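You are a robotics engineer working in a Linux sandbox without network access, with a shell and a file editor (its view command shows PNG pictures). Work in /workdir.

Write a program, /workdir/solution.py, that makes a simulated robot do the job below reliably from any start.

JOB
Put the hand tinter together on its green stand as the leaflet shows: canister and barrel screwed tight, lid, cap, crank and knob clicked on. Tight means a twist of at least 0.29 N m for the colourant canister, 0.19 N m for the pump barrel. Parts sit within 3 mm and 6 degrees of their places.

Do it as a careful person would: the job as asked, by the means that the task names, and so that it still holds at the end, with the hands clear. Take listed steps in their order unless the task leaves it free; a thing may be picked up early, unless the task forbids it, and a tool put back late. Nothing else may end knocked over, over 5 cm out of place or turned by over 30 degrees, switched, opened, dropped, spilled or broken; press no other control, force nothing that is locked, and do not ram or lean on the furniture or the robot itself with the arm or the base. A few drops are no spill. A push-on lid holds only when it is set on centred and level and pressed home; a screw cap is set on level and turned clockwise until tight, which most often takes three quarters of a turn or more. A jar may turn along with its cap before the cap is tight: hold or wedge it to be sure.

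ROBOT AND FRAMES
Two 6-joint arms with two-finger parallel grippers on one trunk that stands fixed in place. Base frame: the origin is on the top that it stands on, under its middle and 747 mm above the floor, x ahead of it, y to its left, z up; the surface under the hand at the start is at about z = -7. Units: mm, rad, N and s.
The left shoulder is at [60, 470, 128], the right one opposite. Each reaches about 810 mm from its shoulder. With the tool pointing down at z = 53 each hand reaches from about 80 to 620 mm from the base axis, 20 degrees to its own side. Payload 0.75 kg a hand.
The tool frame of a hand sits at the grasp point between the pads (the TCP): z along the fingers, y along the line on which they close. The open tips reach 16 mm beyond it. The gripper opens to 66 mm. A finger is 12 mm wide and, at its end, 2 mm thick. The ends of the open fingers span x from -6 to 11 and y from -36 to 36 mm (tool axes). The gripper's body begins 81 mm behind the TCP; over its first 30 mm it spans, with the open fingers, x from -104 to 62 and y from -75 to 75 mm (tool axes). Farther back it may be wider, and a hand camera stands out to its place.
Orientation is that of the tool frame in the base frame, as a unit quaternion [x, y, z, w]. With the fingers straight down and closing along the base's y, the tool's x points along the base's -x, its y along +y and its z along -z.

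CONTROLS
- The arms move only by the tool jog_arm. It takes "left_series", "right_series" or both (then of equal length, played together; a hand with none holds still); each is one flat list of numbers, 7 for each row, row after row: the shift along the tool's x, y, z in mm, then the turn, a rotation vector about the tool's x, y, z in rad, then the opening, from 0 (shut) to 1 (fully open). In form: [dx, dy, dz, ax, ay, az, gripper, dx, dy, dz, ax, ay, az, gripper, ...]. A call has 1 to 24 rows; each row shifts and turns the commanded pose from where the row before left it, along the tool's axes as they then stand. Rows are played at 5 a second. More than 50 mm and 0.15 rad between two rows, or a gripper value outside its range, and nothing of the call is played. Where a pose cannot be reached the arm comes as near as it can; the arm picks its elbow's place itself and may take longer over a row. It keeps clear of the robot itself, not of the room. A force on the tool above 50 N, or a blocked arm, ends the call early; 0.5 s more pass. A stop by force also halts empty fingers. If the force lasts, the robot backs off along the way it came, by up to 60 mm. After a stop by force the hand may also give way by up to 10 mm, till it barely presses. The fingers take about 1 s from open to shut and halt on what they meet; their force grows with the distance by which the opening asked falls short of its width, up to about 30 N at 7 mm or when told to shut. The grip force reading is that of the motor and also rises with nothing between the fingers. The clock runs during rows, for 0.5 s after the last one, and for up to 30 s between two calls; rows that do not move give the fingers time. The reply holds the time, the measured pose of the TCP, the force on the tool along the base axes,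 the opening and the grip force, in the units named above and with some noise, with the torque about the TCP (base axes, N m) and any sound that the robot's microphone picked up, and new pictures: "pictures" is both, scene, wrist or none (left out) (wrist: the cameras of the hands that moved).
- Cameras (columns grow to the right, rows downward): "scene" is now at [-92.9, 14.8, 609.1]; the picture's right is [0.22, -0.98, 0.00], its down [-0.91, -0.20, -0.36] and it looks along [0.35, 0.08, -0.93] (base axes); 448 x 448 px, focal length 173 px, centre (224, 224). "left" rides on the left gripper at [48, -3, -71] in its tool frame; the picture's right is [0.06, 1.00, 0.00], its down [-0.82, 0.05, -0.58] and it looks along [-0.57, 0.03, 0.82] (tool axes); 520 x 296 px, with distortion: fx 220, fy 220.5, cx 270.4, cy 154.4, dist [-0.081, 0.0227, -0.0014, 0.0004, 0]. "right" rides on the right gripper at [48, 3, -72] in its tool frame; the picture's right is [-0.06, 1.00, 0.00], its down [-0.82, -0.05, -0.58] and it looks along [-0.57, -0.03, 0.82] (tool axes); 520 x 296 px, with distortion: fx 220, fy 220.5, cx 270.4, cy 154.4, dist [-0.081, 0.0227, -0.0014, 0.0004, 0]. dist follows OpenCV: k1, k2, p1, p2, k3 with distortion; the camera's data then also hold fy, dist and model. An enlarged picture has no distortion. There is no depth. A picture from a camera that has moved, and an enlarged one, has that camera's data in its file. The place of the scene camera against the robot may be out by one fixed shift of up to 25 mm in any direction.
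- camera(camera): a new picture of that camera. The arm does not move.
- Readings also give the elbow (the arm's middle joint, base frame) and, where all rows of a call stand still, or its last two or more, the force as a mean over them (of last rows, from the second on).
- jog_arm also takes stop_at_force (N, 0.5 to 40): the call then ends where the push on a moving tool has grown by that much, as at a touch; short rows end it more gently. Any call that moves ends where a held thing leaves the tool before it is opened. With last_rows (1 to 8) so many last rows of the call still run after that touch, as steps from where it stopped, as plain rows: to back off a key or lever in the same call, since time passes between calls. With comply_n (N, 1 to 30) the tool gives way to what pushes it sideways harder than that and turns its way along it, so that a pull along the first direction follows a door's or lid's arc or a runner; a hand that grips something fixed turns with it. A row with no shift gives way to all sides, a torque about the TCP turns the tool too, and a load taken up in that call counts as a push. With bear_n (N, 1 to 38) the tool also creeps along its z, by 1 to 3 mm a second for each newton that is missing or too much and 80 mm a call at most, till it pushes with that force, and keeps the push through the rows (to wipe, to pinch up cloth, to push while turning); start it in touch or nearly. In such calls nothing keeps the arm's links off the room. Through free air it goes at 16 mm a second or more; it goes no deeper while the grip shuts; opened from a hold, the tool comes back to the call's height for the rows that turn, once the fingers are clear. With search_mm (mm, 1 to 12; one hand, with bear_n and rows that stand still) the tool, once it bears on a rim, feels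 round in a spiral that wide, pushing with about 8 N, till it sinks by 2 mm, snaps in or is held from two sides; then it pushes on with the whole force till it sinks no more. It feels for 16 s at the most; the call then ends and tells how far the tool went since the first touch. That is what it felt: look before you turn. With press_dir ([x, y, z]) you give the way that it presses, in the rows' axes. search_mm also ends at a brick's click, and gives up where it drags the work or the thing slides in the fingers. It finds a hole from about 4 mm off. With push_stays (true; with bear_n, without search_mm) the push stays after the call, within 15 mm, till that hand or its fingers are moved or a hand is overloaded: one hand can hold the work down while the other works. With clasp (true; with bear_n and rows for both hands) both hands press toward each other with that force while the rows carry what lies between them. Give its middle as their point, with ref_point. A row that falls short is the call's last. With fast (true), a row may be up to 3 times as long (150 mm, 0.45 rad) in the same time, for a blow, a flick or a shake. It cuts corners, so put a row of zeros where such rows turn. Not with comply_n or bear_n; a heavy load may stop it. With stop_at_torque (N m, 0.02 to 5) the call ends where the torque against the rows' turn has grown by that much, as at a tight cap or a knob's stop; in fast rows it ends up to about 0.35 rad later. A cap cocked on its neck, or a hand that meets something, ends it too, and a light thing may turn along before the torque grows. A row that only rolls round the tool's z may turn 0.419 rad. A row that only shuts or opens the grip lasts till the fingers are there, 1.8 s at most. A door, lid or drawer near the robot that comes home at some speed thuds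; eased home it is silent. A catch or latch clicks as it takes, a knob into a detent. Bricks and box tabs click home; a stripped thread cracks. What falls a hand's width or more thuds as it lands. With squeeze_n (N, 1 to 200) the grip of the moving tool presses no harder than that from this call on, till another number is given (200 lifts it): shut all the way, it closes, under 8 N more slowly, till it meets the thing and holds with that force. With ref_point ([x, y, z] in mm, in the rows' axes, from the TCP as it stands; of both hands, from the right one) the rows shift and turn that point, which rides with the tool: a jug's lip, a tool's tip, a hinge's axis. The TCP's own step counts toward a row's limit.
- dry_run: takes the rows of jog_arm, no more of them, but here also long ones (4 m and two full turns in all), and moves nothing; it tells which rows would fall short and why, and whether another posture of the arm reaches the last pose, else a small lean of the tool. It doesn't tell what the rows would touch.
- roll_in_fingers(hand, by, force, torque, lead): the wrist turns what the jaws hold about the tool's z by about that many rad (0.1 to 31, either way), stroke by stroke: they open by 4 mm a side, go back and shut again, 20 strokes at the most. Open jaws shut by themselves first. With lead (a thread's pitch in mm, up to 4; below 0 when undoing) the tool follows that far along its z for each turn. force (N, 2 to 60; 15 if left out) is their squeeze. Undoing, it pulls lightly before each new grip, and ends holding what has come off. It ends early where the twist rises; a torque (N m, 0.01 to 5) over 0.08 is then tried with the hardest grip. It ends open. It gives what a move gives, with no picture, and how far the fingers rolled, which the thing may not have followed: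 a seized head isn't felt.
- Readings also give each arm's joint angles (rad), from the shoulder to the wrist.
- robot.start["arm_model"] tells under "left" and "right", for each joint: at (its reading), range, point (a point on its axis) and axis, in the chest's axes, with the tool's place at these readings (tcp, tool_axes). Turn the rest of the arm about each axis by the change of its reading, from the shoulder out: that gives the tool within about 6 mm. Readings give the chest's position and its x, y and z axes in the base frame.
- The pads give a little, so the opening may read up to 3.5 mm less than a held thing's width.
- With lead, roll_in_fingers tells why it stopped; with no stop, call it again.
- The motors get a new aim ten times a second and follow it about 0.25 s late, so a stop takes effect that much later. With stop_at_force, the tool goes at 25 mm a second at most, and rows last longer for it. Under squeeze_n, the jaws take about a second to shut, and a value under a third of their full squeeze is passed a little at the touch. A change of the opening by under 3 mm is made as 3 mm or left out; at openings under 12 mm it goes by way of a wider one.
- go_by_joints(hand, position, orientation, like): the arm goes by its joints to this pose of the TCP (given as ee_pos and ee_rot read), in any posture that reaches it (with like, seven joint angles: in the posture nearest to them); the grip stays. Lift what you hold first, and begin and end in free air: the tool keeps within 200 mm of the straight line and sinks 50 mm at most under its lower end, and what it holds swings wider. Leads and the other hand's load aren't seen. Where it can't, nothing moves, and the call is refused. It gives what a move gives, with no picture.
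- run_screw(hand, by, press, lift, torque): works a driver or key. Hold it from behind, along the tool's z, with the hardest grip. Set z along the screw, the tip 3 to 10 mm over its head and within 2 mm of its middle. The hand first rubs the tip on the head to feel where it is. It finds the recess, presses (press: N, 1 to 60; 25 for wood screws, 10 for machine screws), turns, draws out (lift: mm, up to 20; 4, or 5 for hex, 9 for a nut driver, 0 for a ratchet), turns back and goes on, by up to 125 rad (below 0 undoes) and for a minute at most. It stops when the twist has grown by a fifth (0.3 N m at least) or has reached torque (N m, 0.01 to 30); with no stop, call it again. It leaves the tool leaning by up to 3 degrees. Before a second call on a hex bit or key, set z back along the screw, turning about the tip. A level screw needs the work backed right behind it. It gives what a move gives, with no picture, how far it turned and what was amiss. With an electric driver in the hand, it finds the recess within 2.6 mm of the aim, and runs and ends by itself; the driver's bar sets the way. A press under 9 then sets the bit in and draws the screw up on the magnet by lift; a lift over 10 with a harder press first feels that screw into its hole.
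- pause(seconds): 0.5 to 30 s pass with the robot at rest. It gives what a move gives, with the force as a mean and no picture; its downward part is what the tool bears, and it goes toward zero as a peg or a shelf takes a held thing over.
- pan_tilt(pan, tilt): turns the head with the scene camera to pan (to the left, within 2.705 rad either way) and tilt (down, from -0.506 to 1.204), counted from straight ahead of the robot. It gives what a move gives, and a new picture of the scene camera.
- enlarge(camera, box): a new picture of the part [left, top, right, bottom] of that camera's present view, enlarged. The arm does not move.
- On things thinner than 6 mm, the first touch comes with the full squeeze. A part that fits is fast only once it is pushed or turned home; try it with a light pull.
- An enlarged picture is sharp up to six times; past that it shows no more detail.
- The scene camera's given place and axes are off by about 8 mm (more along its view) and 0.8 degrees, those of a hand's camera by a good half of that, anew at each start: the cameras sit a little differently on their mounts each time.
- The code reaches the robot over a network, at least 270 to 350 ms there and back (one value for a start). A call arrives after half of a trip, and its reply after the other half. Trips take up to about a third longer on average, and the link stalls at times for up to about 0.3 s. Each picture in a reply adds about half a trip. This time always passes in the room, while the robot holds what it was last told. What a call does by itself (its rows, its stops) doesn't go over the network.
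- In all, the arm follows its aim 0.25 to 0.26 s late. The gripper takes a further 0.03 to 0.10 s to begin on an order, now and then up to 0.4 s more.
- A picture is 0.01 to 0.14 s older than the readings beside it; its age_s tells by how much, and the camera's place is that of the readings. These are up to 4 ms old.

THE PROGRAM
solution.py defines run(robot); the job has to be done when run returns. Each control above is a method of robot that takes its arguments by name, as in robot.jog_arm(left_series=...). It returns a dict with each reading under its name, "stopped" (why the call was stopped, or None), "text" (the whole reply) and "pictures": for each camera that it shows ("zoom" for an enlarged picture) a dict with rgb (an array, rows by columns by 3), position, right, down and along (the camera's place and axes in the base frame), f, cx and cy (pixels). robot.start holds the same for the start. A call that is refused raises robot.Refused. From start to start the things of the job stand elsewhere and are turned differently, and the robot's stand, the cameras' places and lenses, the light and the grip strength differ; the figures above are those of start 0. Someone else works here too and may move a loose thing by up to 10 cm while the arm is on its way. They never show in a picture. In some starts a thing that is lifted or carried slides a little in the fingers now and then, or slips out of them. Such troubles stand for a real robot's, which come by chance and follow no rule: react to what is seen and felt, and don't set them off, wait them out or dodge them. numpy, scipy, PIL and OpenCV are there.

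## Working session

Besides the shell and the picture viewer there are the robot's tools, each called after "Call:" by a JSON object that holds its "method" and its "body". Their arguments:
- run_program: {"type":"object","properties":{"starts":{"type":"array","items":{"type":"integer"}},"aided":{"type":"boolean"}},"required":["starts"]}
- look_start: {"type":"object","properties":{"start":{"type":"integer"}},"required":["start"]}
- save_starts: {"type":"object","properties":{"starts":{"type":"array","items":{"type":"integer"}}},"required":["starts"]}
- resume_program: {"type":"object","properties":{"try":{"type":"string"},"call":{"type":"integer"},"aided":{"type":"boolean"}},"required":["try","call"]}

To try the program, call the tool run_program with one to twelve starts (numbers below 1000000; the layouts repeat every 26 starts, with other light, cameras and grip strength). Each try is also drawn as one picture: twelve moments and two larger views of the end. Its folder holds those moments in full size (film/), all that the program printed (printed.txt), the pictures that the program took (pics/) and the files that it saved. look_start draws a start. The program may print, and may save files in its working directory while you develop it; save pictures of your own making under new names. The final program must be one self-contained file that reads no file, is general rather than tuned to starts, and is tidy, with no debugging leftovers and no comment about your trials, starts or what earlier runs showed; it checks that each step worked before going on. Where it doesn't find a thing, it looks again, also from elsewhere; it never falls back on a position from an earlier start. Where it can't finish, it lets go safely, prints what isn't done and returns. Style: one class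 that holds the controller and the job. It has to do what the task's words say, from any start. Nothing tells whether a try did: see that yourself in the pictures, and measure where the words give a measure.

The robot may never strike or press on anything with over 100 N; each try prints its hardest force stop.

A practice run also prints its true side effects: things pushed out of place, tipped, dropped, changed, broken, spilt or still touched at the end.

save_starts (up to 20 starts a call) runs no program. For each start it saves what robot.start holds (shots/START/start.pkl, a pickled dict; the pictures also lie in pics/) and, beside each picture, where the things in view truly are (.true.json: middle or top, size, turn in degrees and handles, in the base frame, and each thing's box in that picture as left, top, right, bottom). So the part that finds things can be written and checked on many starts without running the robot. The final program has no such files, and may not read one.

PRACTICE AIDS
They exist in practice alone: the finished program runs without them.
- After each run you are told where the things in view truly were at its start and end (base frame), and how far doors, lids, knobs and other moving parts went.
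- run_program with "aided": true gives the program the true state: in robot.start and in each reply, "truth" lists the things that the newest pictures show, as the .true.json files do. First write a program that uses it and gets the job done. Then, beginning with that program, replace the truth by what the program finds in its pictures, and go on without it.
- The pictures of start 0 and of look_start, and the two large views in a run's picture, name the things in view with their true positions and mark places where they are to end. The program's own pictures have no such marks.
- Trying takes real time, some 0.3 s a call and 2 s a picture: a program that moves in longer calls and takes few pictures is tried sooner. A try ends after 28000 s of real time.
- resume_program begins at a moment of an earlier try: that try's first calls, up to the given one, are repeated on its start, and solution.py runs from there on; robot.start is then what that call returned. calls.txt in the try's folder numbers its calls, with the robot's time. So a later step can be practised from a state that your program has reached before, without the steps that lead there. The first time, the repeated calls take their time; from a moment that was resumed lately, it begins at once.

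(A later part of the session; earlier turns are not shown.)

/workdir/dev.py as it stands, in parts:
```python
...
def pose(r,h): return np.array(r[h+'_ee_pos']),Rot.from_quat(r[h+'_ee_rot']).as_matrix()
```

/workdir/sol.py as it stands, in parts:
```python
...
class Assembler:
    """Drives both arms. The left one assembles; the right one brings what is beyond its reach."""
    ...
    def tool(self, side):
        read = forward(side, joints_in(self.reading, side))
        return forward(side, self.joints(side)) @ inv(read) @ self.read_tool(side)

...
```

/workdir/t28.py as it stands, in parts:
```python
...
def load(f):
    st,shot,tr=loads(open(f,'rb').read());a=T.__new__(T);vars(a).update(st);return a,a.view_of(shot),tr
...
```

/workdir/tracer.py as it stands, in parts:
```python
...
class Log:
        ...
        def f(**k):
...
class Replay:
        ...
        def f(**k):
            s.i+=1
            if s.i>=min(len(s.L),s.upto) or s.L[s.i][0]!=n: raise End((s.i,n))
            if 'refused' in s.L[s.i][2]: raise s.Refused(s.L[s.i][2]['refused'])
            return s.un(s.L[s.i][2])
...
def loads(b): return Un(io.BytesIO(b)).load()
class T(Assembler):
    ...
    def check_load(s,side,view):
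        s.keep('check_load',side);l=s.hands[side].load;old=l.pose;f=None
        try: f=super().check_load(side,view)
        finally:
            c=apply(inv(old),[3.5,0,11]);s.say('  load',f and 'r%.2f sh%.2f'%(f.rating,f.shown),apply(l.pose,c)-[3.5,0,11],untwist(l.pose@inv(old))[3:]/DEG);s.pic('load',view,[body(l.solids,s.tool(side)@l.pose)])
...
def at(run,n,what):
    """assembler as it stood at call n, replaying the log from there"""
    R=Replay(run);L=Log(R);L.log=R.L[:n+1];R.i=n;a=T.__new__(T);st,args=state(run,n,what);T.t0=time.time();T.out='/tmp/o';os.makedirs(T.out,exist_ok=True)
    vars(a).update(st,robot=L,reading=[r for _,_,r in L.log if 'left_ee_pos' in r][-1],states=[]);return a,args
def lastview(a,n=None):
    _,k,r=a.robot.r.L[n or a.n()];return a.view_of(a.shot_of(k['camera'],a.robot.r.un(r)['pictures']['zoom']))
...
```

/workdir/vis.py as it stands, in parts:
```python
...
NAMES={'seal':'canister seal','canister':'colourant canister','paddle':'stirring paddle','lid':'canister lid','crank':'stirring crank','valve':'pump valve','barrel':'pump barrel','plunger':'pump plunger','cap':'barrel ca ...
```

View /tmp/m.png

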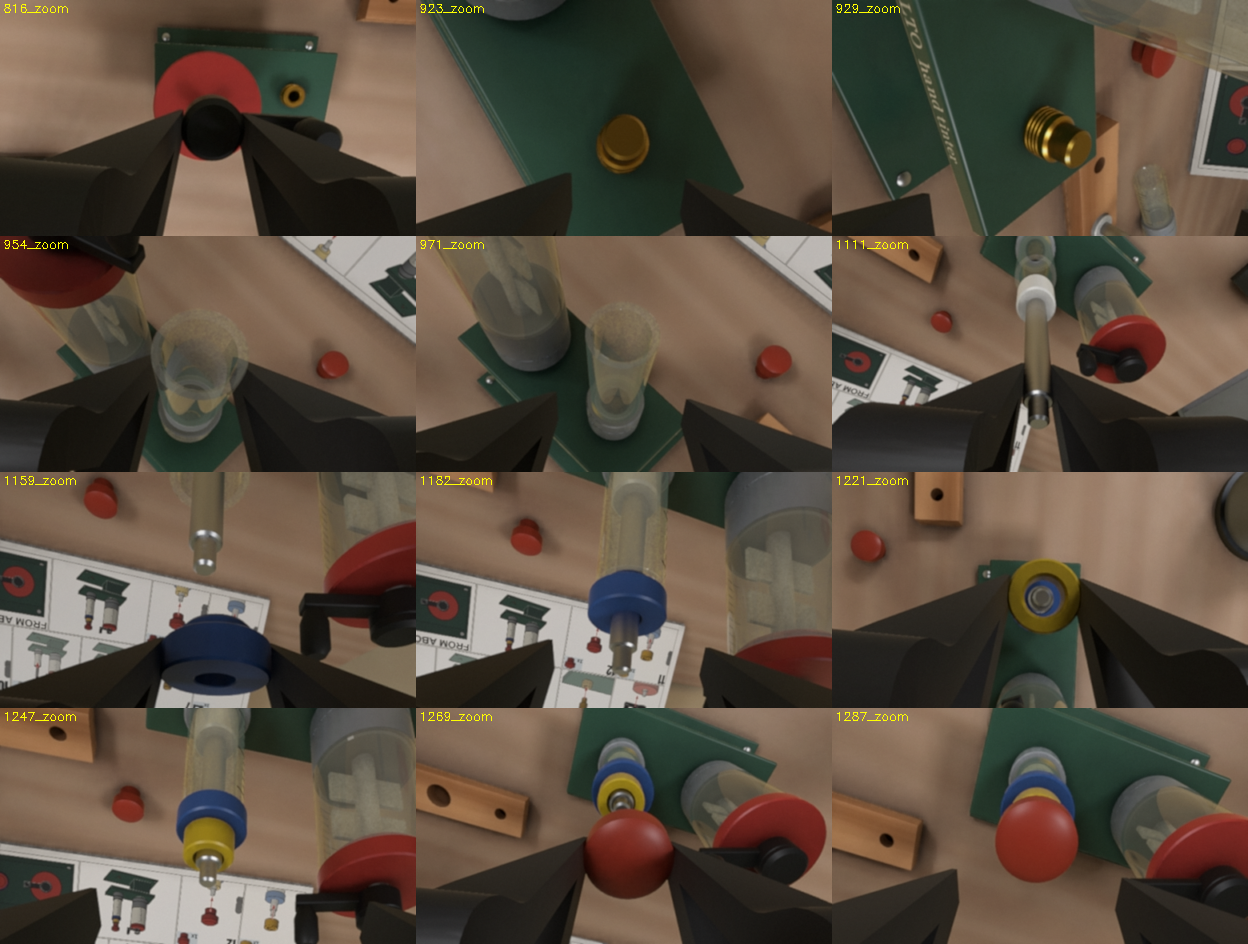

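View /workdir/runs/061_start5001/film.png

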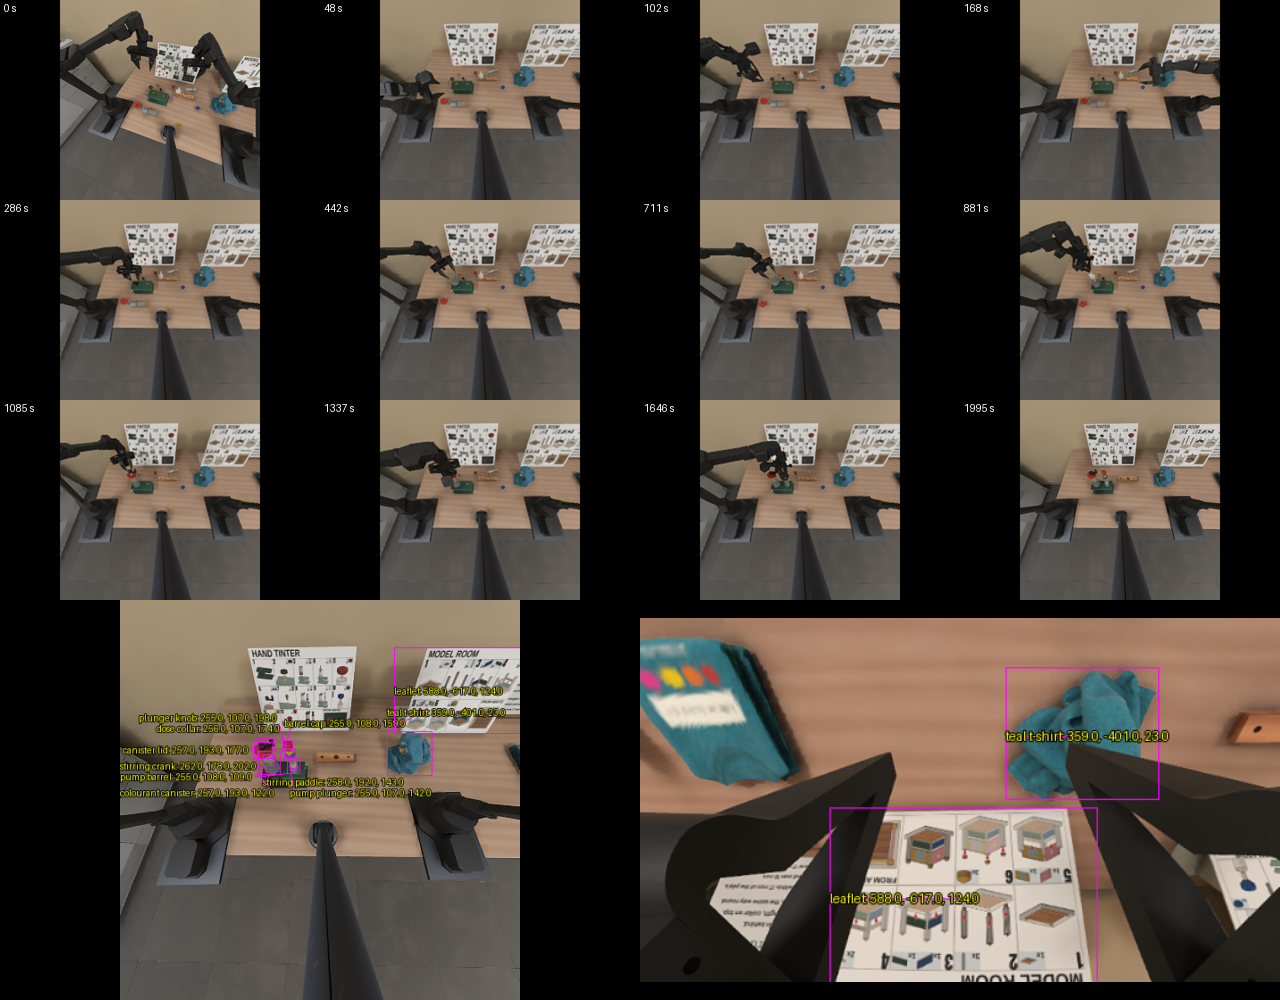

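```bash
cd /workdir && cat > t40.py <<'E'
# in-hand heading before/after check_load against the truth
from tracer import *
import contextlib
from multiprocessing import Pool
def one(r):
    run=os.path.basename(r);out=[]
    try: S=pickle.load(open(f'{r}/states.pkl','rb'))
    except Exception: return out
    for x in S:
        if x[1]!='check_load': continue
        st=loads(x[3]);side=x[2][0];l=st['hands'][side].load
        if l.name not in('crank','paddle'): continue
        a,_=at(run,x[0],'check_load');l=a.hands[side].load
        t=[t for t in a.robot.log[-1][2].get('truth',[]) if t['name']==NAMES[l.name]]
        if not t: continue
        mod=180 if l.name=='paddle' else 360
        def err(): p=a.tool(side)@l.pose;return (np.degrees(np.arctan2(p[1,0],p[0,0]))-t[0]['yaw']+mod/2)%mod-mod/2
        e0=err();d=l.pose[:3,0].round(1);z=l.pose[2,2]
        try: f=Assembler.check_load(a,side,lastview(a))
        except Mishap: f=None
        out.append('%s %4d %-6s before %5.1f after %5.1f %s tilt %d dir %s z%.1f'%(run,x[0],l.name,e0,err(),f and 'r%.2f sh%.2f'%(f.rating,f.shown),t[0]['tilt'],d,z))
    return out
with Pool(6) as p:
    R=sum(p.map(one,[r for q in sys.argv[1:] for r in sorted(glob.glob('runs/'+q))]),[])
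for n in('crank','paddle'): print('\n'.join(x for x in R if n in x))
E
time ./py t40.py '058*' '059*' '060*' '062*'; grep -n -A45 '^SITES' parts/e_arm.py; nproc
```

```text
059_start107  328 crank  before   0.0 after  -0.1 r1.02 sh0.66 tilt 91 dir [-1.  -0.   0.3] z-0.0
059_start107  361 crank  before   0.3 after   1.2 r0.86 sh0.70 tilt 1 dir [-0.2  1.   0.2] z-0.8
059_start117  389 crank  before   1.0 after   0.6 r1.09 sh0.72 tilt 0 dir [ 0.2 -1.   0.2] z-0.8
059_start117  419 crank  before   0.9 after   0.2 r0.98 sh0.84 tilt 1 dir [ 0.9 -0.5  0. ] z-1.0
059_start118  328 crank  before  -0.9 after  -1.5 r0.92 sh0.67 tilt 1 dir [-0.2  0.9  0.5] z-0.3
059_start119  323 crank  before   1.8 after   1.2 r0.86 sh0.82 tilt 90 dir [ 0.7 -0.   0.7] z0.0
059_start119  355 crank  before   1.7 after   1.3 r0.84 sh0.70 tilt 3 dir [-0.2  1.   0.2] z-0.8
059_start120  319 crank  before  -0.5 after  -0.2 r1.01 sh0.58 tilt 1 dir [-0. -1. -0.] z-0.8
059_start121  340 crank  before   1.2 after  -1.3 r1.01 sh0.65 tilt 90 dir [ 0.1 -1.   0.2] z-0.3
059_start121  371 crank  before   0.5 after   0.2 r0.98 sh0.77 tilt 1 dir [ 0.2 -1.   0.2] z-0.8
059_start122  462 crank  before   1.4 after   1.1 r0.83 sh0.76 tilt 0 dir [-0.2  1.   0.2] z-0.8
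059_start122  508 crank  before   1.4 after   1.6 r0.88 sh0.77 tilt 1 dir [-0.2  1.   0.2] z-0.8
059_start122  553 crank  before   1.7 after   1.6 r0.92 sh0.73 tilt 1 dir [-0.2  1.   0.2] z-0.8
059_start123  311 crank  before  -1.1 after  -0.4 r0.99 sh0.70 tilt 89 dir [-1.  0. -0.] z0.0
059_start123  345 crank  before  -0.6 after   2.0 r0.82 sh0.71 tilt 1 dir [-0.2  1.   0.2] z-0.8
059_start124  322 crank  before   0.2 after   0.6 r1.01 sh0.74 tilt 1 dir [-0.  1.  0.] z-0.8
059_start124  352 crank  before  -0.7 after   0.3 r1.12 sh0.55 tilt 0 dir [-0.9  0.5  0. ] z-1.0
059_start125  298 crank  before   0.4 after   1.1 r0.86 sh0.61 tilt 1 dir [-0.2  1.   0.2] z-0.8
059_start126  333 crank  before   1.0 after   2.5 r0.89 sh0.61 tilt 4 dir [-0.2  1.   0.2] z-0.8
060_start105  342 crank  before   1.3 after   1.8 r0.88 sh0.62 tilt 0 dir [-0.2  1.   0.2] z-0.8
060_start127  333 crank  before   1.1 after   1.2 r1.05 sh0.80 tilt 1 dir [ 0.2 -0.9  0.5] z-0.3
060_start128  367 crank  before   0.3 after   1.1 r0.84 sh0.72 tilt 1 dir [-0.  1.  0.] z-0.7
060_start129  370 crank  before   3.1 after   1.3 r0.96 sh0.82 tilt 3 dir [ 0.2 -0.9  0.5] z-0.3
060_start130  291 crank  before   1.3 after   0.1 r1.04 sh0.53 tilt 89 dir [-0.2 -0.9  0.5] z0.3
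060_start130  320 crank  before   0.6 after   0.8 r0.98 sh0.76 tilt 1 dir [ 0.2 -1.   0.2] z-0.8
060_start131  352 crank  before  -0.6 after   0.8 r0.82 sh0.70 tilt 3 dir [-0.2  1.   0.2] z-0.8
060_start132  367 crank  before   0.9 after   0.9 r1.03 sh0.68 tilt 90 dir [-1.  0. -0.] z-0.0
060_start132  423 crank  before   1.5 after   1.8 r0.82 sh0.73 tilt 0 dir [ 0.  1. -0.] z-0.7
060_start133  382 crank  before  -0.2 after  -0.0 r1.04 sh0.66 tilt 90 dir [-1.   0.   0.3] z0.0
060_start133  415 crank  before   0.3 after   0.9 r0.82 sh0.64 tilt 1 dir [-0.2  1.   0.2] z-0.8
060_start134  309 crank  before  -1.7 after  -0.8 r1.05 sh0.50 tilt 90 dir [-0.1 -1.  -0.2] z-0.3
060_start134  340 crank  before   0.0 after  -0.2 r1.06 sh0.65 tilt 1 dir [ 0. -1.  0.] z-0.8
060_start135  340 crank  before   0.2 after   0.1 r1.02 sh0.60 tilt 1 dir [-0. -1. -0.] z-0.6
060_start136  312 crank  before  -1.8 after  -0.5 r0.96 sh0.70 tilt 91 dir [-0.9 -0.  -0.5] z0.0
060_start136  343 crank  before  -0.0 after   0.6 r1.02 sh0.64 tilt 1 dir [-0.2  1.   0.2] z-0.8
060_start136  373 crank  before   0.1 after  -0.2 r1.10 sh0.74 tilt 2 dir [-1.   0.3  0. ] z-1.0
060_start137  291 crank  before   1.2 after   1.1 r0.86 sh0.78 tilt 1 dir [ 0.2 -1.   0.2] z-0.8
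062_start5001  390 crank  before   4.2 after   3.1 r0.85 sh0.81 tilt 3 dir [ 0.2 -0.9  0.5] z-0.3
062_start5006  507 crank  before   1.4 after   0.1 r0.78 sh0.72 tilt 4 dir [-0.2  0.9  0.5] z-0.3
062_start5011  381 crank  before  -0.2 after   0.1 r1.00 sh0.68 tilt 90 dir [-1. -0. -0.] z-0.0
062_start5011  418 crank  before  -3.1 after  -0.7 r0.78 sh0.74 tilt 1 dir [-0.2  1.   0.2] z-0.8
059_start107  202 paddle before   0.6 after  -0.7 r1.07 sh0.93 tilt 1 dir [-0.2 -1.   0.1] z-1.0
059_start117  257 paddle before   0.1 after   0.4 r1.15 sh0.90 tilt 1 dir [1. 0. 0.] z-1.0
059_start118  204 paddle before   0.0 after  -0.1 r1.00 sh0.92 tilt 1 dir [-0.3 -1.   0.1] z-1.0
059_start119  205 paddle before   1.2 after   1.3 r1.20 sh0.85 tilt 1 dir [ 0.7 -0.7 -0. ] z-1.0
059_start120  202 paddle before   0.1 after   0.1 r1.18 sh0.88 tilt 2 dir [ 0.9 -0.5 -0. ] z-1.0
059_start121  221 paddle before  -0.5 after  -0.0 r1.22 sh0.91 tilt 0 dir [ 1.  0. -0.] z-1.0
059_start122  201 paddle before   0.7 after   0.2 r1.15 sh0.89 tilt 2 dir [ 1.  -0.3 -0. ] z-1.0
059_start123  196 paddle before  -1.9 after  -1.2 r1.20 sh0.90 tilt 0 dir [ 1.  0. -0.] z-1.0
059_start124  203 paddle before   0.6 after  -0.6 r1.08 sh0.93 tilt 1 dir [-0. -1.  0.] z-1.0
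059_start125  195 paddle before   0.1 after   0.2 r1.25 sh0.92 tilt 0 dir [ 1.  0. -0.] z-1.0
059_start126  202 paddle before   0.7 after   1.1 r1.11 sh0.92 tilt 1 dir [-0.2 -1.   0.1] z-1.0
060_start105  225 paddle before  -0.7 after  -0.4 r1.09 sh0.91 tilt 1 dir [ 1.  -0.3 -0. ] z-1.0
060_start127  199 paddle before  -1.3 after  -0.4 r1.20 sh0.92 tilt 1 dir [ 1.  0. -0.] z-1.0
060_start128  252 paddle before   0.3 after   0.2 r1.10 sh0.85 tilt 1 dir [ 0.7 -0.7 -0. ] z-1.0
060_start129  242 paddle before   0.5 after   0.6 r1.15 sh0.87 tilt 0 dir [-1.  -0.3  0. ] z-1.0
060_start130  192 paddle before  -0.2 after  -0.3 r1.22 sh0.92 tilt 1 dir [ 1.  -0.3 -0. ] z-1.0
060_start131  222 paddle before  -0.6 after  -0.7 r1.14 sh0.91 tilt 0 dir [ 1.  -0.3 -0. ] z-1.0
060_start132  221 paddle before   0.5 after   0.1 r1.06 sh0.90 tilt 1 dir [ 1.  -0.3 -0. ] z-1.0
060_start133  257 paddle before   0.6 after   0.3 r0.98 sh0.94 tilt 1 dir [-0.3 -1.   0.1] z-1.0
060_start134  203 paddle before  -0.4 after  -0.4 r1.22 sh0.79 tilt 0 dir [ 0.7 -0.7  0. ] z-1.0
060_start135  220 paddle before  -0.1 after  -0.1 r1.16 sh0.83 tilt 1 dir [ 0.7 -0.7  0. ] z-1.0
060_start136  196 paddle before  -0.8 after  -0.9 r1.14 sh0.86 tilt 3 dir [ 1.   0.3 -0. ] z-1.0
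060_start137  193 paddle before  -0.1 after   0.6 r1.16 sh0.89 tilt 1 dir [ 1. -0.  0.] z-1.0
062_start5001  267 paddle before  -0.4 after   0.3 r1.11 sh0.91 tilt 1 dir [ 1. -0. -0.] z-1.0
062_start5006  262 paddle before  -0.3 after   0.1 r0.94 sh0.94 tilt 1 dir [-0.3 -1.   0.1] z-1.0
062_start5006  332 paddle before  -1.7 after  -0.1 r1.20 sh0.90 tilt 1 dir [ 0.3 -1.  -0. ] z-1.0
062_start5011  267 paddle before  -1.9 after  -1.0 r1.08 sh0.92 tilt 1 dir [ 1.  0. -0.] z-1.0
90:SITES = {
91-    'seal': [(38, 4, 2), (38, 5, 1)],
92-    'canister': [(56, 80, 6), (56, 58, 6), (56, 36, 6), (56, 18, 6)],
93-    'paddle': [(12, 97, 4), (12, 98, 1.5), (12, 80, 3), (12, 13, 3)],
94-    'lid': [(58, 12, 4.5), (58, 13, 2), (58, 11, 1)],
95-    'crank': [(22, 10.5, 4), (22, 12.5, 2)],
96-    'valve': [(16, 18.5, 4), (16, 19, 2), (16, 16.5, 1.5)],
97-    'barrel': [(30, 75, 6), (30, 52, 6), (36, 18, 5), (30, 80, 3), (30, 52, 3)],
98-    'plunger': [(12, 82, 4), (12, 80, 2), (12, 50, 3), (23, 7, 3)],
99-    'cap': [(34, 12.5, 4.5), (34, 13, 2), (34, 11, 1)],
100-    'collar': [(24, 7.5, 4), (24, 9, 2.5)],
101-    'knob': [(30, 19, 4), (30, 19, 2)],
102-}
103-# To get a part out of a corner, it may also be held by a handle (x, then as above) or by its end faces (width).
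104-HANDLES = {'crank': (35, 12, 19, 3)}
105-FACES = {'crank': 16.5, 'valve': 24, 'knob': 26}
106-
107-
108-@lru_cache(None)
109-def grasps_of(name):
110-    """All ways to hold a part. Those with the same key differ only by the part's symmetry."""
111-    across = (0, 15, 30, 40, 48, 56, 70, 90, 110, 124, 132, 140, 180), (0, 180)
112-    sites = [(0, *site, *across, 0) for site in SITES[name]]
113-    sites += [(*HANDLES[name], *across, 12)] if name in HANDLES else []
114-    sites += [(0, FACES[name], FACES[name] / 2, 3, (90,), (90, 270), 4)] if name in FACES else []
115-    rows = []
116-    for rank, (x, width, height, beyond, slants, rolls, makeshift) in enumerate(sites):
117-        opening = min(WIDEST, width + (9 if name == 'crank' else 14))
118-        slant, around, roll = (a.ravel() for a in np.meshgrid(slants, range(0, 360, 15), rolls))
119-        tools = (shift(x, 0, height) @ pointing(around * DEG, slant * DEG, roll * DEG)
120-                 @ shift(-PAD_X, 0, beyond - TIP))
121-        gap = clearance(placed(tools, hand_balls(opening)), [body(SHAPES[name], np.eye(4))], 4)
122-        key = ((rank * 360 + slant) * 360 + roll) * 360 + around % {'crank': 360, 'paddle': 180}.get(name, 1)
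123-        end_on = ramp(norm((tools @ CAMERA)[:, :2], axis=1), 32, 12) * (name in RACK_PLACES)  # a rod hides its own foot
124-        cost = 1.5 * rank + makeshift + slant / 8 + 4 - gap + 12 * end_on
125-        rows += [(*row, width, opening) for *row, free in zip(tools, key, cost, gap > 0.8) if free]
126-    return Record(**dict(zip(('tools', 'key', 'cost', 'width', 'opening'), map(np.array, zip(*rows)))))
127-
128-
129-def set_downs(name):
130-    """The attitudes in which a part may be put on the table. Lid and cap also tip upright from their rim."""
131-    solids = SHAPES[name]
132-    lying = {'lid': [(84,)], 'cap': [(88,)], 'seal': [], 'collar': [], 'crank': [(8, 90), (8, -90)],
133-             'paddle': [(90, 0, 78)], 'barrel': [(92.6,)], 'plunger': [(93.8,)], 'knob': [(70,), (90,)]}.get(name, [(90,)])
134-    poses = [] if name == 'paddle' else [turn(Z, yaw * DEG) for yaw in range(0, 360, 90 if name == 'crank' else 360)]
135-    poses += [rest for rest in KINDS[name].rests if rest[2, 2] < -0.9]
2
real	0m57.903s
user	1m51.541s
sys	0m0.999s
```

```bash
cd /workdir && cat parts/f_control.py
```

```text
# ---------------------------------------------------------------- calibration

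# What is measured at each start: for each arm six joint offsets and six errors of its camera's
# mount, six errors of the scene camera, and the stand's x, y, z and heading.
SLOTS = {'left': np.arange(12), 'right': np.arange(12, 24), 'scene': np.arange(24, 30), 'stand': np.arange(30, 34)}
ARM_DOUBT = np.r_[np.array([1, 0.6, 0.6, 2, 2, 2.5]) * DEG, 4, 4, 4, [0.5 * DEG] * 3]
DOUBT = np.r_[ARM_DOUBT, ARM_DOUBT, 15, 15, 22, [0.8 * DEG] * 3, 1e3, 1e3, 5, 10]
NOMINAL = np.r_[np.zeros(32), -5, 0]


def true_poses(shot, errors):
    """Where the camera, and the tool that it rides on, were for a picture."""
    own = errors[SLOTS[shot.camera]]
    camera = shot.given @ twist(own[-6:])
    if shot.camera == 'scene':
        return camera, None
    correction = forward(shot.camera, shot.q + own[:6]) @ inv(forward(shot.camera, shot.q))
    return correction @ camera, correction @ shot.tool


def stand_pose(errors):
    x, y, z, heading = errors[SLOTS['stand']]
    return shift(x, y, z) @ turn(Z, heading)


def adjusted(errors, free, evidence):
    """The errors that best explain the edges seen of the stand and the fingers."""
    def misfit(values):
        guess = errors.copy()
        guess[free] = values
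        parts = [((guess - NOMINAL) / DOUBT)[free]]
        for shot, solids, edges in evidence:
            camera, tool = true_poses(shot, guess)
            world = apply(stand_pose(guess) if solids is STAND else tool, edges.points)
            pixels = project(Record(pose=camera, f=edges.f, centre=edges.centre), world)
            error = ((pixels - edges.targets) * edges.normals).sum(1) / 0.6
            parts.append(error / (1 + (error / 2) ** 2) ** 0.25 * np.sqrt(edges.weight * min(1, 40 / len(error))))
        return np.concatenate(parts)
    result = errors.copy()
    result[free] = least_squares(misfit, errors[free], x_scale='jac', ftol=1e-5).x
    return result


# ---------------------------------------------------------------- the controller and the job

NEAR, FAR, HOVER = 50.0, 110.0, 24.0  # from where the hand looks before it grips, and before it inserts
POISE = 4.5  # from where it takes aim
SOFT_SQUEEZE, FULL_SQUEEZE = 3, 200
TURNS, LEAD = 6 * np.pi, 1 / np.pi  # both threads: three turns of 2 mm
SCREW_GRIPS = {'canister': (56, 85, 20), 'barrel': (30, 80, FULL_SQUEEZE)}  # width, height of the tips, squeeze
ATTEMPTS = 8
DEAD_BAND = np.array([1, 1.2, 1.2, 1.5, 1.5, 6]) / 1000
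STEERING = np.array([3, 3, 3, 0.03, 0.03, 0.03])
BUMP = 22.0


class Mishap(Exception):
    """Something went wrong that another attempt may put right."""


class Assembler:
    """Drives both arms. The left one assembles; the right one brings what is beyond its reach."""

    def __init__(self, robot):
        self.robot, self.reading = robot, robot.start
        self.troubles = (Mishap, robot.Refused, ValueError, LookupError, cv2.error)
        self.errors, self.bias = NOMINAL.copy(), np.zeros(3)
        self.hands, self.gains = {}, dict.fromkeys(('scene', *SIDES), np.ones(3))
        for side in SIDES:
            q = joints_in(self.reading, side)
            self.hands[side] = Record(command=q - lag(q, 0), sag=np.zeros(6), drag=np.zeros(6),
                                      mount=inv(forward(side, q)) @ given_pose(robot.start['pictures'][side]),
                                      opening=WIDEST, load=None)
        self.table = Record(height=NOMINAL[32], rim=None)
        self.trunk = [body(POLE, np.eye(4))] + [body(ARM_FOOT, shift(*SHOULDER[side][:2], 0)) for side in SIDES]
        self.furniture, self.limits, self.rack, self.loose, self.mounted = [], [], [], {}, {}
        self.last_seen, self.false_places, self.bad_grasps, self.bad_bearings = {}, [], [], []
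        self.clicked = self.tight = self.brought = self.in_vain = False
        self.random = np.random.default_rng(0)

    # ------------------------------------------------------------ state

    def joints(self, side):
        return joints_in(self.reading, side) + self.offsets(side)

    def offsets(self, side):
        return self.errors[SLOTS[side][:6]]

    def read_tool(self, side):
        return frame(forward(side, joints_in(self.reading, side))[:3, :3], self.reading[side + '_ee_pos'])

    def tool(self, side):
        read = forward(side, joints_in(self.reading, side))
        return forward(side, self.joints(side)) @ inv(read) @ self.read_tool(side)

    def mount(self, side):
        return self.hands[side].mount @ twist(self.errors[SLOTS[side][6:]])

    def foot_height(self, side):
        return (self.tool(side) @ self.hands[side].load.pose)[2, 3]

    def on_stand(self, x, height):
        return shift(*self.bias) @ stand_pose(self.errors) @ shift(x, 0, height)

    def fixed(self):
        return [*self.trunk, *self.furniture, *self.rack, *self.mounted.values()]

    def obstacles(self, but=None):
        return self.fixed() + [part for name, part in self.loose.items() if name != but]

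    def reaches(self, side, q):
        return np.all((q - self.offsets(side) > JOINT_LOW) & (q - self.offsets(side) < JOINT_HIGH), -1)

    def room(self, side, q, opening=None, but=None):
        """For each posture, the least gap between the arm with its load and anything else."""
        hand = self.hands[side]
        at_tool = hand_balls(self.reading[side + '_width'] if opening is None else opening)
        if hand.load:
            at_tool = np.vstack([at_tool, placed(hand.load.pose, skin(hand.load.solids))])
        gaps, valid = np.full(len(q), -np.inf), self.reaches(side, q)
        balls = arm_balls(side, q[valid], at_tool)
        above = (balls[..., 2] - balls[..., 3]).min(-1) - self.table.height
        gaps[valid] = np.minimum(clearance(balls, self.obstacles(but) + self.limits), above)
        return gaps

    # ------------------------------------------------------------ motion

    def take_in(self, side, reading):
        """Keep the reply to a move. Tells whether a stop that was asked for came."""
        hand, self.reading, stopped = self.hands[side], reading, reading['stopped'] or ''
        self.clicked |= bool(re.search('heard:.*(snap|click)', reading['text']))
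        if stopped or 'short by' in reading['text']:
            hand.command = None
        if hand.load and ('left the tool' in stopped or reading[side + '_width'] < hand.load.width / 2):
            self.last_seen[hand.load.name], hand.load = self.tool(side)[:3, 3], None
            raise Mishap('it slipped out of the fingers')
        if 'passed its limit' in stopped or 'blocked' in stopped:
            raise Mishap('the hand met something')
        return bool(stopped)

    def jog(self, side, rows, **options):
        """Play rows of six numbers. Tells whether a stop that was asked for came."""
        series = np.c_[rows, np.full(len(rows), self.hands[side].opening / WIDEST)]
        calls = [{side + '_series': series[first:first + 24].ravel().tolist()} for first in range(0, len(series), 24)]
        return any(self.take_in(side, self.robot.jog_arm(**call, **options)) for call in calls)

    def command_for(self, side, q, way):
        """The command that brings the joints to a posture when they come the given way."""
        hand = self.hands[side]
        return q - self.offsets(side) - lag(q, way) - hand.sag + way * hand.drag

    def anchor(self, side):
        """Rows count from the commanded pose. Where a stop has left that unknown, command a known one."""
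        hand = self.hands[side]
        if hand.command is None:
            command = self.command_for(side, self.joints(side), 0)
            pose = forward(side, command)
            try:
                self.take_in(side, self.robot.go_by_joints(
                    hand=side, position=pose[:3, 3].tolist(), like=np.insert(command * JOINT_SIGN[side], 2, 0).tolist(),
                    orientation=Rotation.from_matrix(pose[:3, :3]).as_quat().tolist()))
            except self.robot.Refused:
                command = joints_in(self.reading, side)
            hand.command = command

    def follow(self, side, path, free=False, **options):
        """Move through some postures, commanding each joint ahead by what it will lag.

        A move that ends in free air teaches how far that was off.
        """
        hand = self.hands[side]
        if np.isnan(path).any():
            raise Mishap('a pose is out of reach')
        self.anchor(side)
        start = last = self.joints(side)
        way, poses = np.zeros(6), [forward(side, hand.command)]
        for q in path:
            moves = abs(q - last) > DEAD_BAND
            way, last = np.where(moves, np.sign(q - last), way), np.where(moves, q, last)
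            hand.command = self.command_for(side, last, way)
            poses.extend(between(poses[-1], forward(side, hand.command), 45, 0.145))
        stopped = self.jog(side, [untwist(inv(a) @ b) for a, b in zip(poses, poses[1:])], **options)
        if free and hand.command is not None:
            q = self.joints(side)
            way = np.where(way, way, np.sign(q - start) * (abs(q - start) > 2 * DEAD_BAND))
            surprise = np.clip(self.command_for(side, q, way) - hand.command, -0.015, 0.015) * abs(way)
            hand.sag = np.clip(hand.sag + 0.45 * surprise, -0.035, 0.035)
            hand.drag = np.clip(hand.drag - 0.15 * way * surprise, -0.003, 0.008)
        return stopped

    def glide(self, side, goal, step=10.0, **options):
        """Move the tool along a straight line."""
        return self.follow(side, inverse(side, between(self.tool(side), goal, step)), **options)

    def come_down(self, side, goal, **options):
        """Come to a pose from above, in ever shorter moves."""
        return any(self.glide(side, shift(0, 0, above) @ goal, 4, free=True, **options) for above in (12, 5, 0))

    def rock(self, side, drop):
        """Lower the hand by the shoulder alone, so that it keeps to one arc however the joints stick."""
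        step = np.eye(6)[1] * drop / norm((self.tool(side)[:3, 3] - SHOULDER[side])[:2])
        self.follow(side, self.joints(side) + np.outer((0.5, 1), step))

    def relax(self, side):
        self.follow(side, self.joints(side)[None])

    def take_aim(self, side, foot, target, free):
        """Hover with a point of the tool's frame where rocking will lower it exactly on a target."""
        for count in range(9 if free else 2):
            q, gap = self.joints(side), target - apply(self.tool(side), foot)
            rates = np.array([1e3 * apply(forward(side, q + d) - forward(side, q), foot) for d in 1e-3 * np.eye(6)])
            if norm(gap - rates[1] * gap[2] / rates[1, 2]) < 0.45 + 0.05 * count:
                return
            joints = max(([1, 3, 4], [1, 0, 4], [1, 0, 3]),
                         key=lambda j: abs(np.linalg.det(rates[j])) * (0.4 if 0 in j else 1))
            change = np.linalg.solve(rates[joints].T, gap)
            change[0] += POISE / rates[1, 2]
            change[0] *= abs(change[0] * rates[1, 2]) > 1.8
            q[joints] += np.clip(change, -0.04, 0.04)
            self.follow(side, q[None], free)

    def leg(self, side, start, end, step):
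        """Postures on the straight way between two, with the tool's steps about so long."""
        tools = forward(side, np.linspace(start, end, 9))
        length = max(norm(np.diff(tools[:, :3, 3], axis=0), axis=1).max(),
                     250 * max(map(angle_between, tools, tools[1:]))) * 8
        return np.linspace(start, end, int(length / step) + 2)

    def route(self, side, end):
        """The corners of a free way to a posture."""
        start = self.joints(side)
        margin = 1e-3 + np.zeros(6)
        start = np.clip(start, JOINT_LOW + self.offsets(side) + margin, JOINT_HIGH + self.offsets(side) - margin)
        first, last = self.room(side, np.array([start, end]))
        if last < -2:
            raise Mishap('there is no room for the hand')

        def raised(q, height):
            tool = forward(side, q)
            inward = unit((SHOULDER[side] - tool[:3, 3]) * (1, 1, 0))
            options = inverse(side, np.array([shift(*height * Z + back * inward) @ tool for back in (0, 40, 90)]))
            return list(options[self.reaches(side, options)][:1])

        def tucked(out):
            folded = inverse(side, shift(*SHOULDER[side] + (out, 0, 200)) @ pointing(0))
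            return [np.r_[q[0], folded[1:5], q[5]] for q in (start, end)]

        def detours():
            yield []
            rise = forward(side, end)[2, 3] - forward(side, start)[2, 3]
            for extra in (0, 50, 110, 180):
                yield raised((start + end) / 2, abs(rise) / 2 + extra + 20)
                yield raised(start, max(rise, 0) + extra) + raised(end, max(-rise, 0) + extra)
            for out, up in product((290, 210), (0, 60, 150)):
                yield raised(start, up) + tucked(out) + raised(end, up)
            for _ in range(150):
                share, (up, over, down) = self.random.random(6), self.random.random(3) * (150, 250, 150)
                middle = start + (end - start) * share + self.random.normal(0, 0.25, 6)
                yield raised(start, up) + raised(middle, over) + raised(end, down)
                leaving, coming = self.random.normal((start, end), 0.15)
                yield [leaving, *tucked(210 + over / 3), coming]

        best = (-np.inf, None)
        for count, corners in enumerate(detours()):
            corners = [start, *corners, end]
            path = np.vstack([self.leg(side, a, b, 12)[1:] for a, b in zip(corners, corners[1:])])
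            gone = 12 * np.arange(len(path))
            wanted = np.minimum(np.minimum(first + 0.1 * gone, last + 0.1 * gone[::-1]) - 1, 22)
            spare = ((self.room(side, path) - wanted) / np.maximum(wanted, 4)).min()
            best = max(best, (spare, corners), key=lambda b: b[0])
            if best[0] > -0.01 * min(count, 60):
                return best[1]
        raise Mishap('there is no free way')

    def travel(self, side, goal):
        """Move through free air to a tool pose."""
        corners = self.route(side, inverse(side, goal))
        for start, end in zip(corners, corners[1:]):
            if abs(end - start).max() > 0.003:
                shares = np.linspace(0, 1, len(self.leg(side, start, end, 24)) + 1)[1:, None]
                self.follow(side, start + (end - start) * (shares - np.sin(2 * np.pi * shares) / 16))
        if norm(self.tool(side)[:3, 3] - goal[:3, 3]) > 25:
            raise Mishap('the arm fell short')

    def grip(self, side, opening, **options):
        self.hands[side].opening = opening
        self.jog(side, np.zeros((1, 6)), **options)

    def bear(self, side, force, rows, goal):
        """Press straight down with a force, for the time of some rows.

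        The push bends the arm aside, so the rows steer the tool back over a goal and to its attitude.
        """
        tool = self.tool(side)
        gap = np.clip(untwist(inv(tool) @ shift(0, 0, (tool - goal)[2, 3]) @ goal), -STEERING, STEERING)
        self.jog(side, np.r_[np.tile(gap / 3, (3, 1)), np.zeros((rows - 3, 6))],
                 bear_n=force, press_dir=(-tool[2, :3]).tolist())
        self.hands[side].command = None

    def allows(self, side, goal):
        """Whether the robot lets the hand come so near to its own body."""
        self.anchor(side)
        command = self.command_for(side, inverse(side, goal), 0)
        row = untwist(inv(forward(side, self.hands[side].command)) @ shift(0, 0, -5) @ forward(side, command))
        text = self.robot.dry_run(**{side + '_series': [*row.tolist(), 1]})['text']
        return not ('body' in text and 'no clear posture' in text)

    def withdraw(self, side):
        """Draw the hand back along its fingers or upward, whichever has more room."""
        tool = self.tool(side)
        goals = [goal for d in (NEAR, NEAR / 2) for goal in (tool @ shift(0, 0, -d), shift(0, 0, d) @ tool)]
        rooms = [min(self.room(side, inverse(side, between(tool, goal, 6))).min(), 0) for goal in goals]
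        if np.isfinite(max(rooms)):
            self.glide(side, goals[np.argmax(rooms)], 8)

    def park(self, side):
        if norm(self.tool(side)[:3, 3] - PARKED[side][:3, 3]) > 60:
            self.travel(side, PARKED[side])

    def call_on(self, side):
        """Clear the other arm away."""
        self.park(SIDES[side == 'left'])
```

```bash
cd /workdir && sed -n 1,110p parts/g_seeing.py; grep -n -A60 '^def refine' parts/c_vision.py; grep -n -A32 '^def rated' parts/d_search.py; cat runs/061_start5001/pics/816_zoom.json
```

```text
    # ------------------------------------------------------------ seeing

    def shoot(self, camera, window):
        picture = self.robot.enlarge(camera=camera, box=[int(v) for v in window])['pictures']['zoom']
        return self.shot_of(camera, picture)

    def shot_of(self, camera, picture):
        shot = Record(camera=camera, picture=picture, given=given_pose(picture))
        if camera != 'scene':
            shot.q, shot.tool = joints_in(self.reading, camera), self.read_tool(camera)
            shot.fingers = fingers(self.reading[camera + '_width'])
        return shot

    def view_of(self, shot):
        camera, tool = true_poses(shot, self.errors)
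        rgb = cv2.transform(np.uint8(shot.picture['rgb']), np.diag(self.gains[shot.camera]))
        view = make_view({**shot.picture, 'rgb': rgb}, camera)
        view.shot, view.hidden_by = shot, [] if tool is None else [body(shot.fingers, tool)]
        return view

    def look_at(self, side, points):
        """A hand camera's view, enlarged as far as it still holds some points."""
        lens = Record(pose=self.tool(side) @ self.mount(side), **vars(HAND_LENS))
        pixels = np.clip(project(lens, points), 0, lens.size)
        half = np.clip((np.ptp(pixels, axis=0) / lens.size).max(), 0.2, 1) * lens.size / 2
        middle = np.clip((pixels.min(0) + pixels.max(0)) / 2, half, lens.size - half)
        return self.view_of(self.shoot(side, np.r_[middle - half, middle + half]))

    def look(self, side, centre, radius):
        across = (self.tool(side) @ self.mount(side))[:3, :2].T
        return self.look_at(side, centre + 1.1 * radius * np.r_[across, -across])

    def shoot_table(self, wide=False):
        """A sharp picture from the head of the middle of the table, or of all of it."""
        lefts, tops = (range(0, 349, 87), (95, 182, 269)) if wide else ((50, 140, 230), (122, 212))
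        tiles = [self.shoot('scene', (x, y, x + 100, y + 100)).picture for x in lefts for y in tops]
        return self.shot_of('scene', stitch(tiles))

    def vantages(self, side, target, distances, margin):
        """Free postures from which a hand's camera sees a point beyond the fingertips."""
        radial = np.arctan2(*(target - SHOULDER[side])[1::-1])
        attitudes = [(0, 0), (0, -20), *product(range(-70, 71, 35), (20, 35, 50))]
        heading, tilt, roll, far = np.array([(*a, r, d) for a in attitudes for r in range(-160, 161, 40)
                                             for d in distances], float).T
        tools = pointing(radial + heading * DEG, tilt * DEG, roll * DEG)
        ahead = self.mount(side)[:3, 3] + far[:, None] * unit(np.array([-0.3, 0, 1]))
        tools[:, :3, 3] = target - np.einsum('nij,nj->ni', tools[:, :3, :3], ahead)
        depth, _ = cast(self.trunk, target, unit((tools @ self.mount(side))[:, :3, 3] - target))
        q = inverse(side, tools[depth > far])
        return q[self.room(side, q) > margin]

    def calibrate(self, side, free, evidence):
        """Measure an arm's errors by looking at the stand from postures that differ widely."""
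        self.call_on(side)
        self.grip(side, WIDEST)
        target = apply(stand_pose(self.errors), middle_of(STAND))
        options = self.vantages(side, target, (250, 290) if side == 'left' else (280, 340, 400, 470), 24)
        options = options[(awkwardness(options) < 3) & (forward(side, options)[:, 2, 3] > 175)]
        visited, shots = [], []
        while len(options) and len(shots) < 8 and len(visited) < 14:
            novelty = np.min([norm((options - q) * (3, 3, 3, 1, 2, 1), axis=1) for q in visited] or [0], 0)
            visited.append(options[np.argmax(novelty - 0.25 * abs(options - self.joints(side)).max(1))])
            try:
                self.travel(side, forward(side, visited[-1]))
            except Mishap:
                continue
            view = self.look(side, target, 110)
            fit = self.stand_in(view)
            if fit.support > 0.55 and fit.shown > 0.4:
                shots.append(view.shot)
                evidence.append((view.shot, STAND, fit.edges))
                self.adjust(free, evidence)
        if len(shots) < 4:
            raise Mishap(f'the {side} hand does not see the stand')
        for shot in shots[::2]:
            view = self.view_of(shot)
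            fit = refine(view, view.hidden_by.pop(), [], [3, 3, 3, 0.01, 0.01, 0.01], 3)
            if fit.support > 0.4:
                evidence.append((shot, shot.fingers, fit.edges))
        self.adjust(free, evidence)
        return shots

    def table_colour(self, shots):
        """The colour of the table round the stand in some shots."""
        points = apply(stand_pose(self.errors), np.mgrid[-200:201:10, -200:201:10, :1].reshape(3, -1).T)
        return np.median(np.vstack([view.rgb[tuple(np.int32(project(view, points[self.visible(view, points)])).T[::-1])]
                                    for view in map(self.view_of, shots)]), 0)

    def adjust(self, free, evidence):
        self.errors = adjusted(self.errors, free, evidence)
        self.mounted['stand'] = body(STAND, stand_pose(self.errors))
        self.table.height = stand_pose(self.errors)[2, 3]

    def stand_in(self, view):
        """Fit the stand in a view whose own pose may be some degrees off."""
        stand = stand_pose(self.errors)
        kind = resting_as(STAND_KIND, frame(stand[:3, :3]) @ turn(Z, np.arange(-8, 9, 4) * DEG))
        pixel = project(view, apply(stand, middle_of(STAND)))
        poses = [stand, *guesses(view, kind, pixel, stand[2, 3], unmasked(view, 'green', [], self.table))]
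        return max((refine(view, body(STAND, pose), [], [15, 15, 15, 0.06, 0.06, 0.06], 8) for pose in poses),
                   key=lambda fit: fit.support)

    def get_ready(self):
        """Find the stand and the furniture, calibrate the arms and the cameras' colours, and find the parts."""
        for side in SIDES:
            self.glide(side, PARKED[side], 30)
        wide = [self.shot_of('scene', self.robot.pan_tilt(pan=pan, tilt=tilt)['pictures']['scene'])
                for pan, tilt in ((0.6, 0.85), (-0.7, 0.85), (0.0, 0.85), (0.0, 1.2))]
        self.gains = dict.fromkeys(self.gains, gains_for(paper_colour(wide), PAPER))
        for whole in (False, True):
104:def refine(view, thing, others, spread, reach):
105-    """Fit a body's outline to the edges in a view.
106-
107-    spread is how far each of the six freedoms may be off, reach how far (mm) the edges may be
108-    from where the present pose puts them. A seventh freedom takes up how blur swells an outline.
109-    The fit's support is the share of its outline that lies on edges; in all_round, every direction
110-    of the outline counts alike, so that the ends of a long thing weigh as much as its sides.
111-    """
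112-    pivot, change, pose = apply(thing.pose, middle_of(thing.solids)), np.zeros(7), thing.pose
113-    scale = pixels_per_mm(view, pivot)
114-    prior = np.diag(1 / np.square([*spread, max(0.12, 0.3 / scale)]))
115-    for share in (1, 0.7, 0.45, 0.25, 0.12, 0):
116-        seen = outline(view, body(thing.solids, pose), others)
117-        if len(seen.points) < 8:
118-            return Record(solids=thing.solids, pose=thing.pose, support=0.0, all_round=0.0, shown=0.0)
119-        normals, width = seen.normals, max(2.5, 0.5 * scale, share * reach * scale)
120-        pixels = project(view, apply(pose, seen.points))
121-        offset, strength = find_edges(view, pixels, normals, width)
122-        seen.targets = pixels + offset[:, None] * normals
123-        for _ in range(3):
124-            world = apply(pose, seen.points)
125-            pixels = project(view, world)
126-            error = ((seen.targets - pixels) * normals).sum(1) - change[6] * scale
127-            by_shift = np.stack([((project(view, world + 0.01 * a) - pixels) * normals).sum(1) for a in (X, Y, Z)], 1) / 0.01
128-            rate = np.c_[by_shift, np.cross(world - pivot - change[:3], by_shift), np.full(len(world), scale)]
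129-            seen.weight = np.minimum(strength / 6, 1) / (1 + (error / (0.3 * width)) ** 2) ** 2
130-            weight = seen.weight * min(1, (10 + 30 * share) / len(world)) / (0.25 * width) ** 2
131-            change = change + np.linalg.solve(prior + rate.T @ (rate * weight[:, None]),
132-                                              rate.T @ (error * weight) - prior @ change)
133-            pose = nudged(thing.pose, pivot, change[:6])
134-    agree = seen.agree = np.clip(strength / 3 - 0.4, 0, 1) * np.exp(-(error / (0.45 * width)) ** 2)
135-    crowd = 2 + np.exp(12 * (normals @ normals.T - 1)).sum(1)
136-    return Record(solids=thing.solids, pose=pose, support=agree.mean(), all_round=np.average(agree, weights=1 / crowd),
137-                  shown=seen.shown, edges=Record(f=view.f, centre=view.centre, **vars(seen)))
138-
186:def rated(view, kind, fit, others, expected=np.inf):
187-    """The fit, with its middle and a rating that is near 1 where the thing truly is.
188-
189-    The nearer it is to where it is expected, the less its colour counts. A clear tube shows by its
190-    edges alone, so these must be there. Upside down is less likely, and from above the outline is
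191-    the same: then the edges of the foot, inside the outline, tell.
192-    """
193-    fit.place = apply(fit.pose, middle_of(fit.solids))
194-    gap = norm(fit.place - expected)
195-    coloured = ramp(contrast(view, fit, kind.colour, others), *((-0.3, 0.4) if gap < 25 else (0, 0.65)))
196-    fit.rating = ((fit.support + fit.all_round) / 2 / kind.usual * max(coloured, 0.72 * (gap < 6))
197-                  * ramp(fit.shown, 0.1, 0.5))
198-    if fit.rating and has_tube(fit):
199-        tube = fit.edges.agree[fit.edges.points[:, 2] > 45]
200-        fit.rating *= 0.6 + 0.4 * ramp(tube.sum() / (len(tube) + 1) / fit.support, 0.3, 0.65)
201-    if fit.pose[2, 2] < -0.9 and gap < 25 and all(s.colour == kind.colour for s in fit.solids):
202-        foot = refine(view, body(fit.solids[:1], fit.pose), others, [0.4, 0.4, 0.4, 0.003, 0.003, 0.003], 1)
203-        fit.rating *= 0.75 + 0.55 * ramp(foot.all_round, 0.32, 0.5)
204-    elif fit.pose[2, 2] < -0.9:
205-        fit.rating *= 0.88
206-    return fit
207-
208-
209-def best_of(fits):
210-    return max(fits, key=lambda fit: fit.rating * (1 + fit.shown), default=Record(rating=0.0, shown=0.0))
211-
212-
213-def sighting(view, kind, pixel, level, others, free, doubt, expected=np.inf):
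214-    """The best fit of a thing that rests near a pixel, on a level known within doubt."""
215-    fits = []
216-    for pose in guesses(view, kind, pixel, level, free):
217-        reach = max(3.5, 0.1 * kind.patch, 3 / pixels_per_mm(view, pose[:3, 3]))
218-        spin = 0.001 if kind.is_round and abs(pose[2, 2]) > 0.99 else 0.15
{"position": [272.7, 185.3, 333.5], "right": [-0.0193, -0.999, 0.0386], "down": [-0.9547, 0.0299, 0.2961], "along": [-0.297, -0.0312, -0.9544], "f": 349.2, "cx": 255.6, "cy": 211.1, "age_s": 0.042}
```

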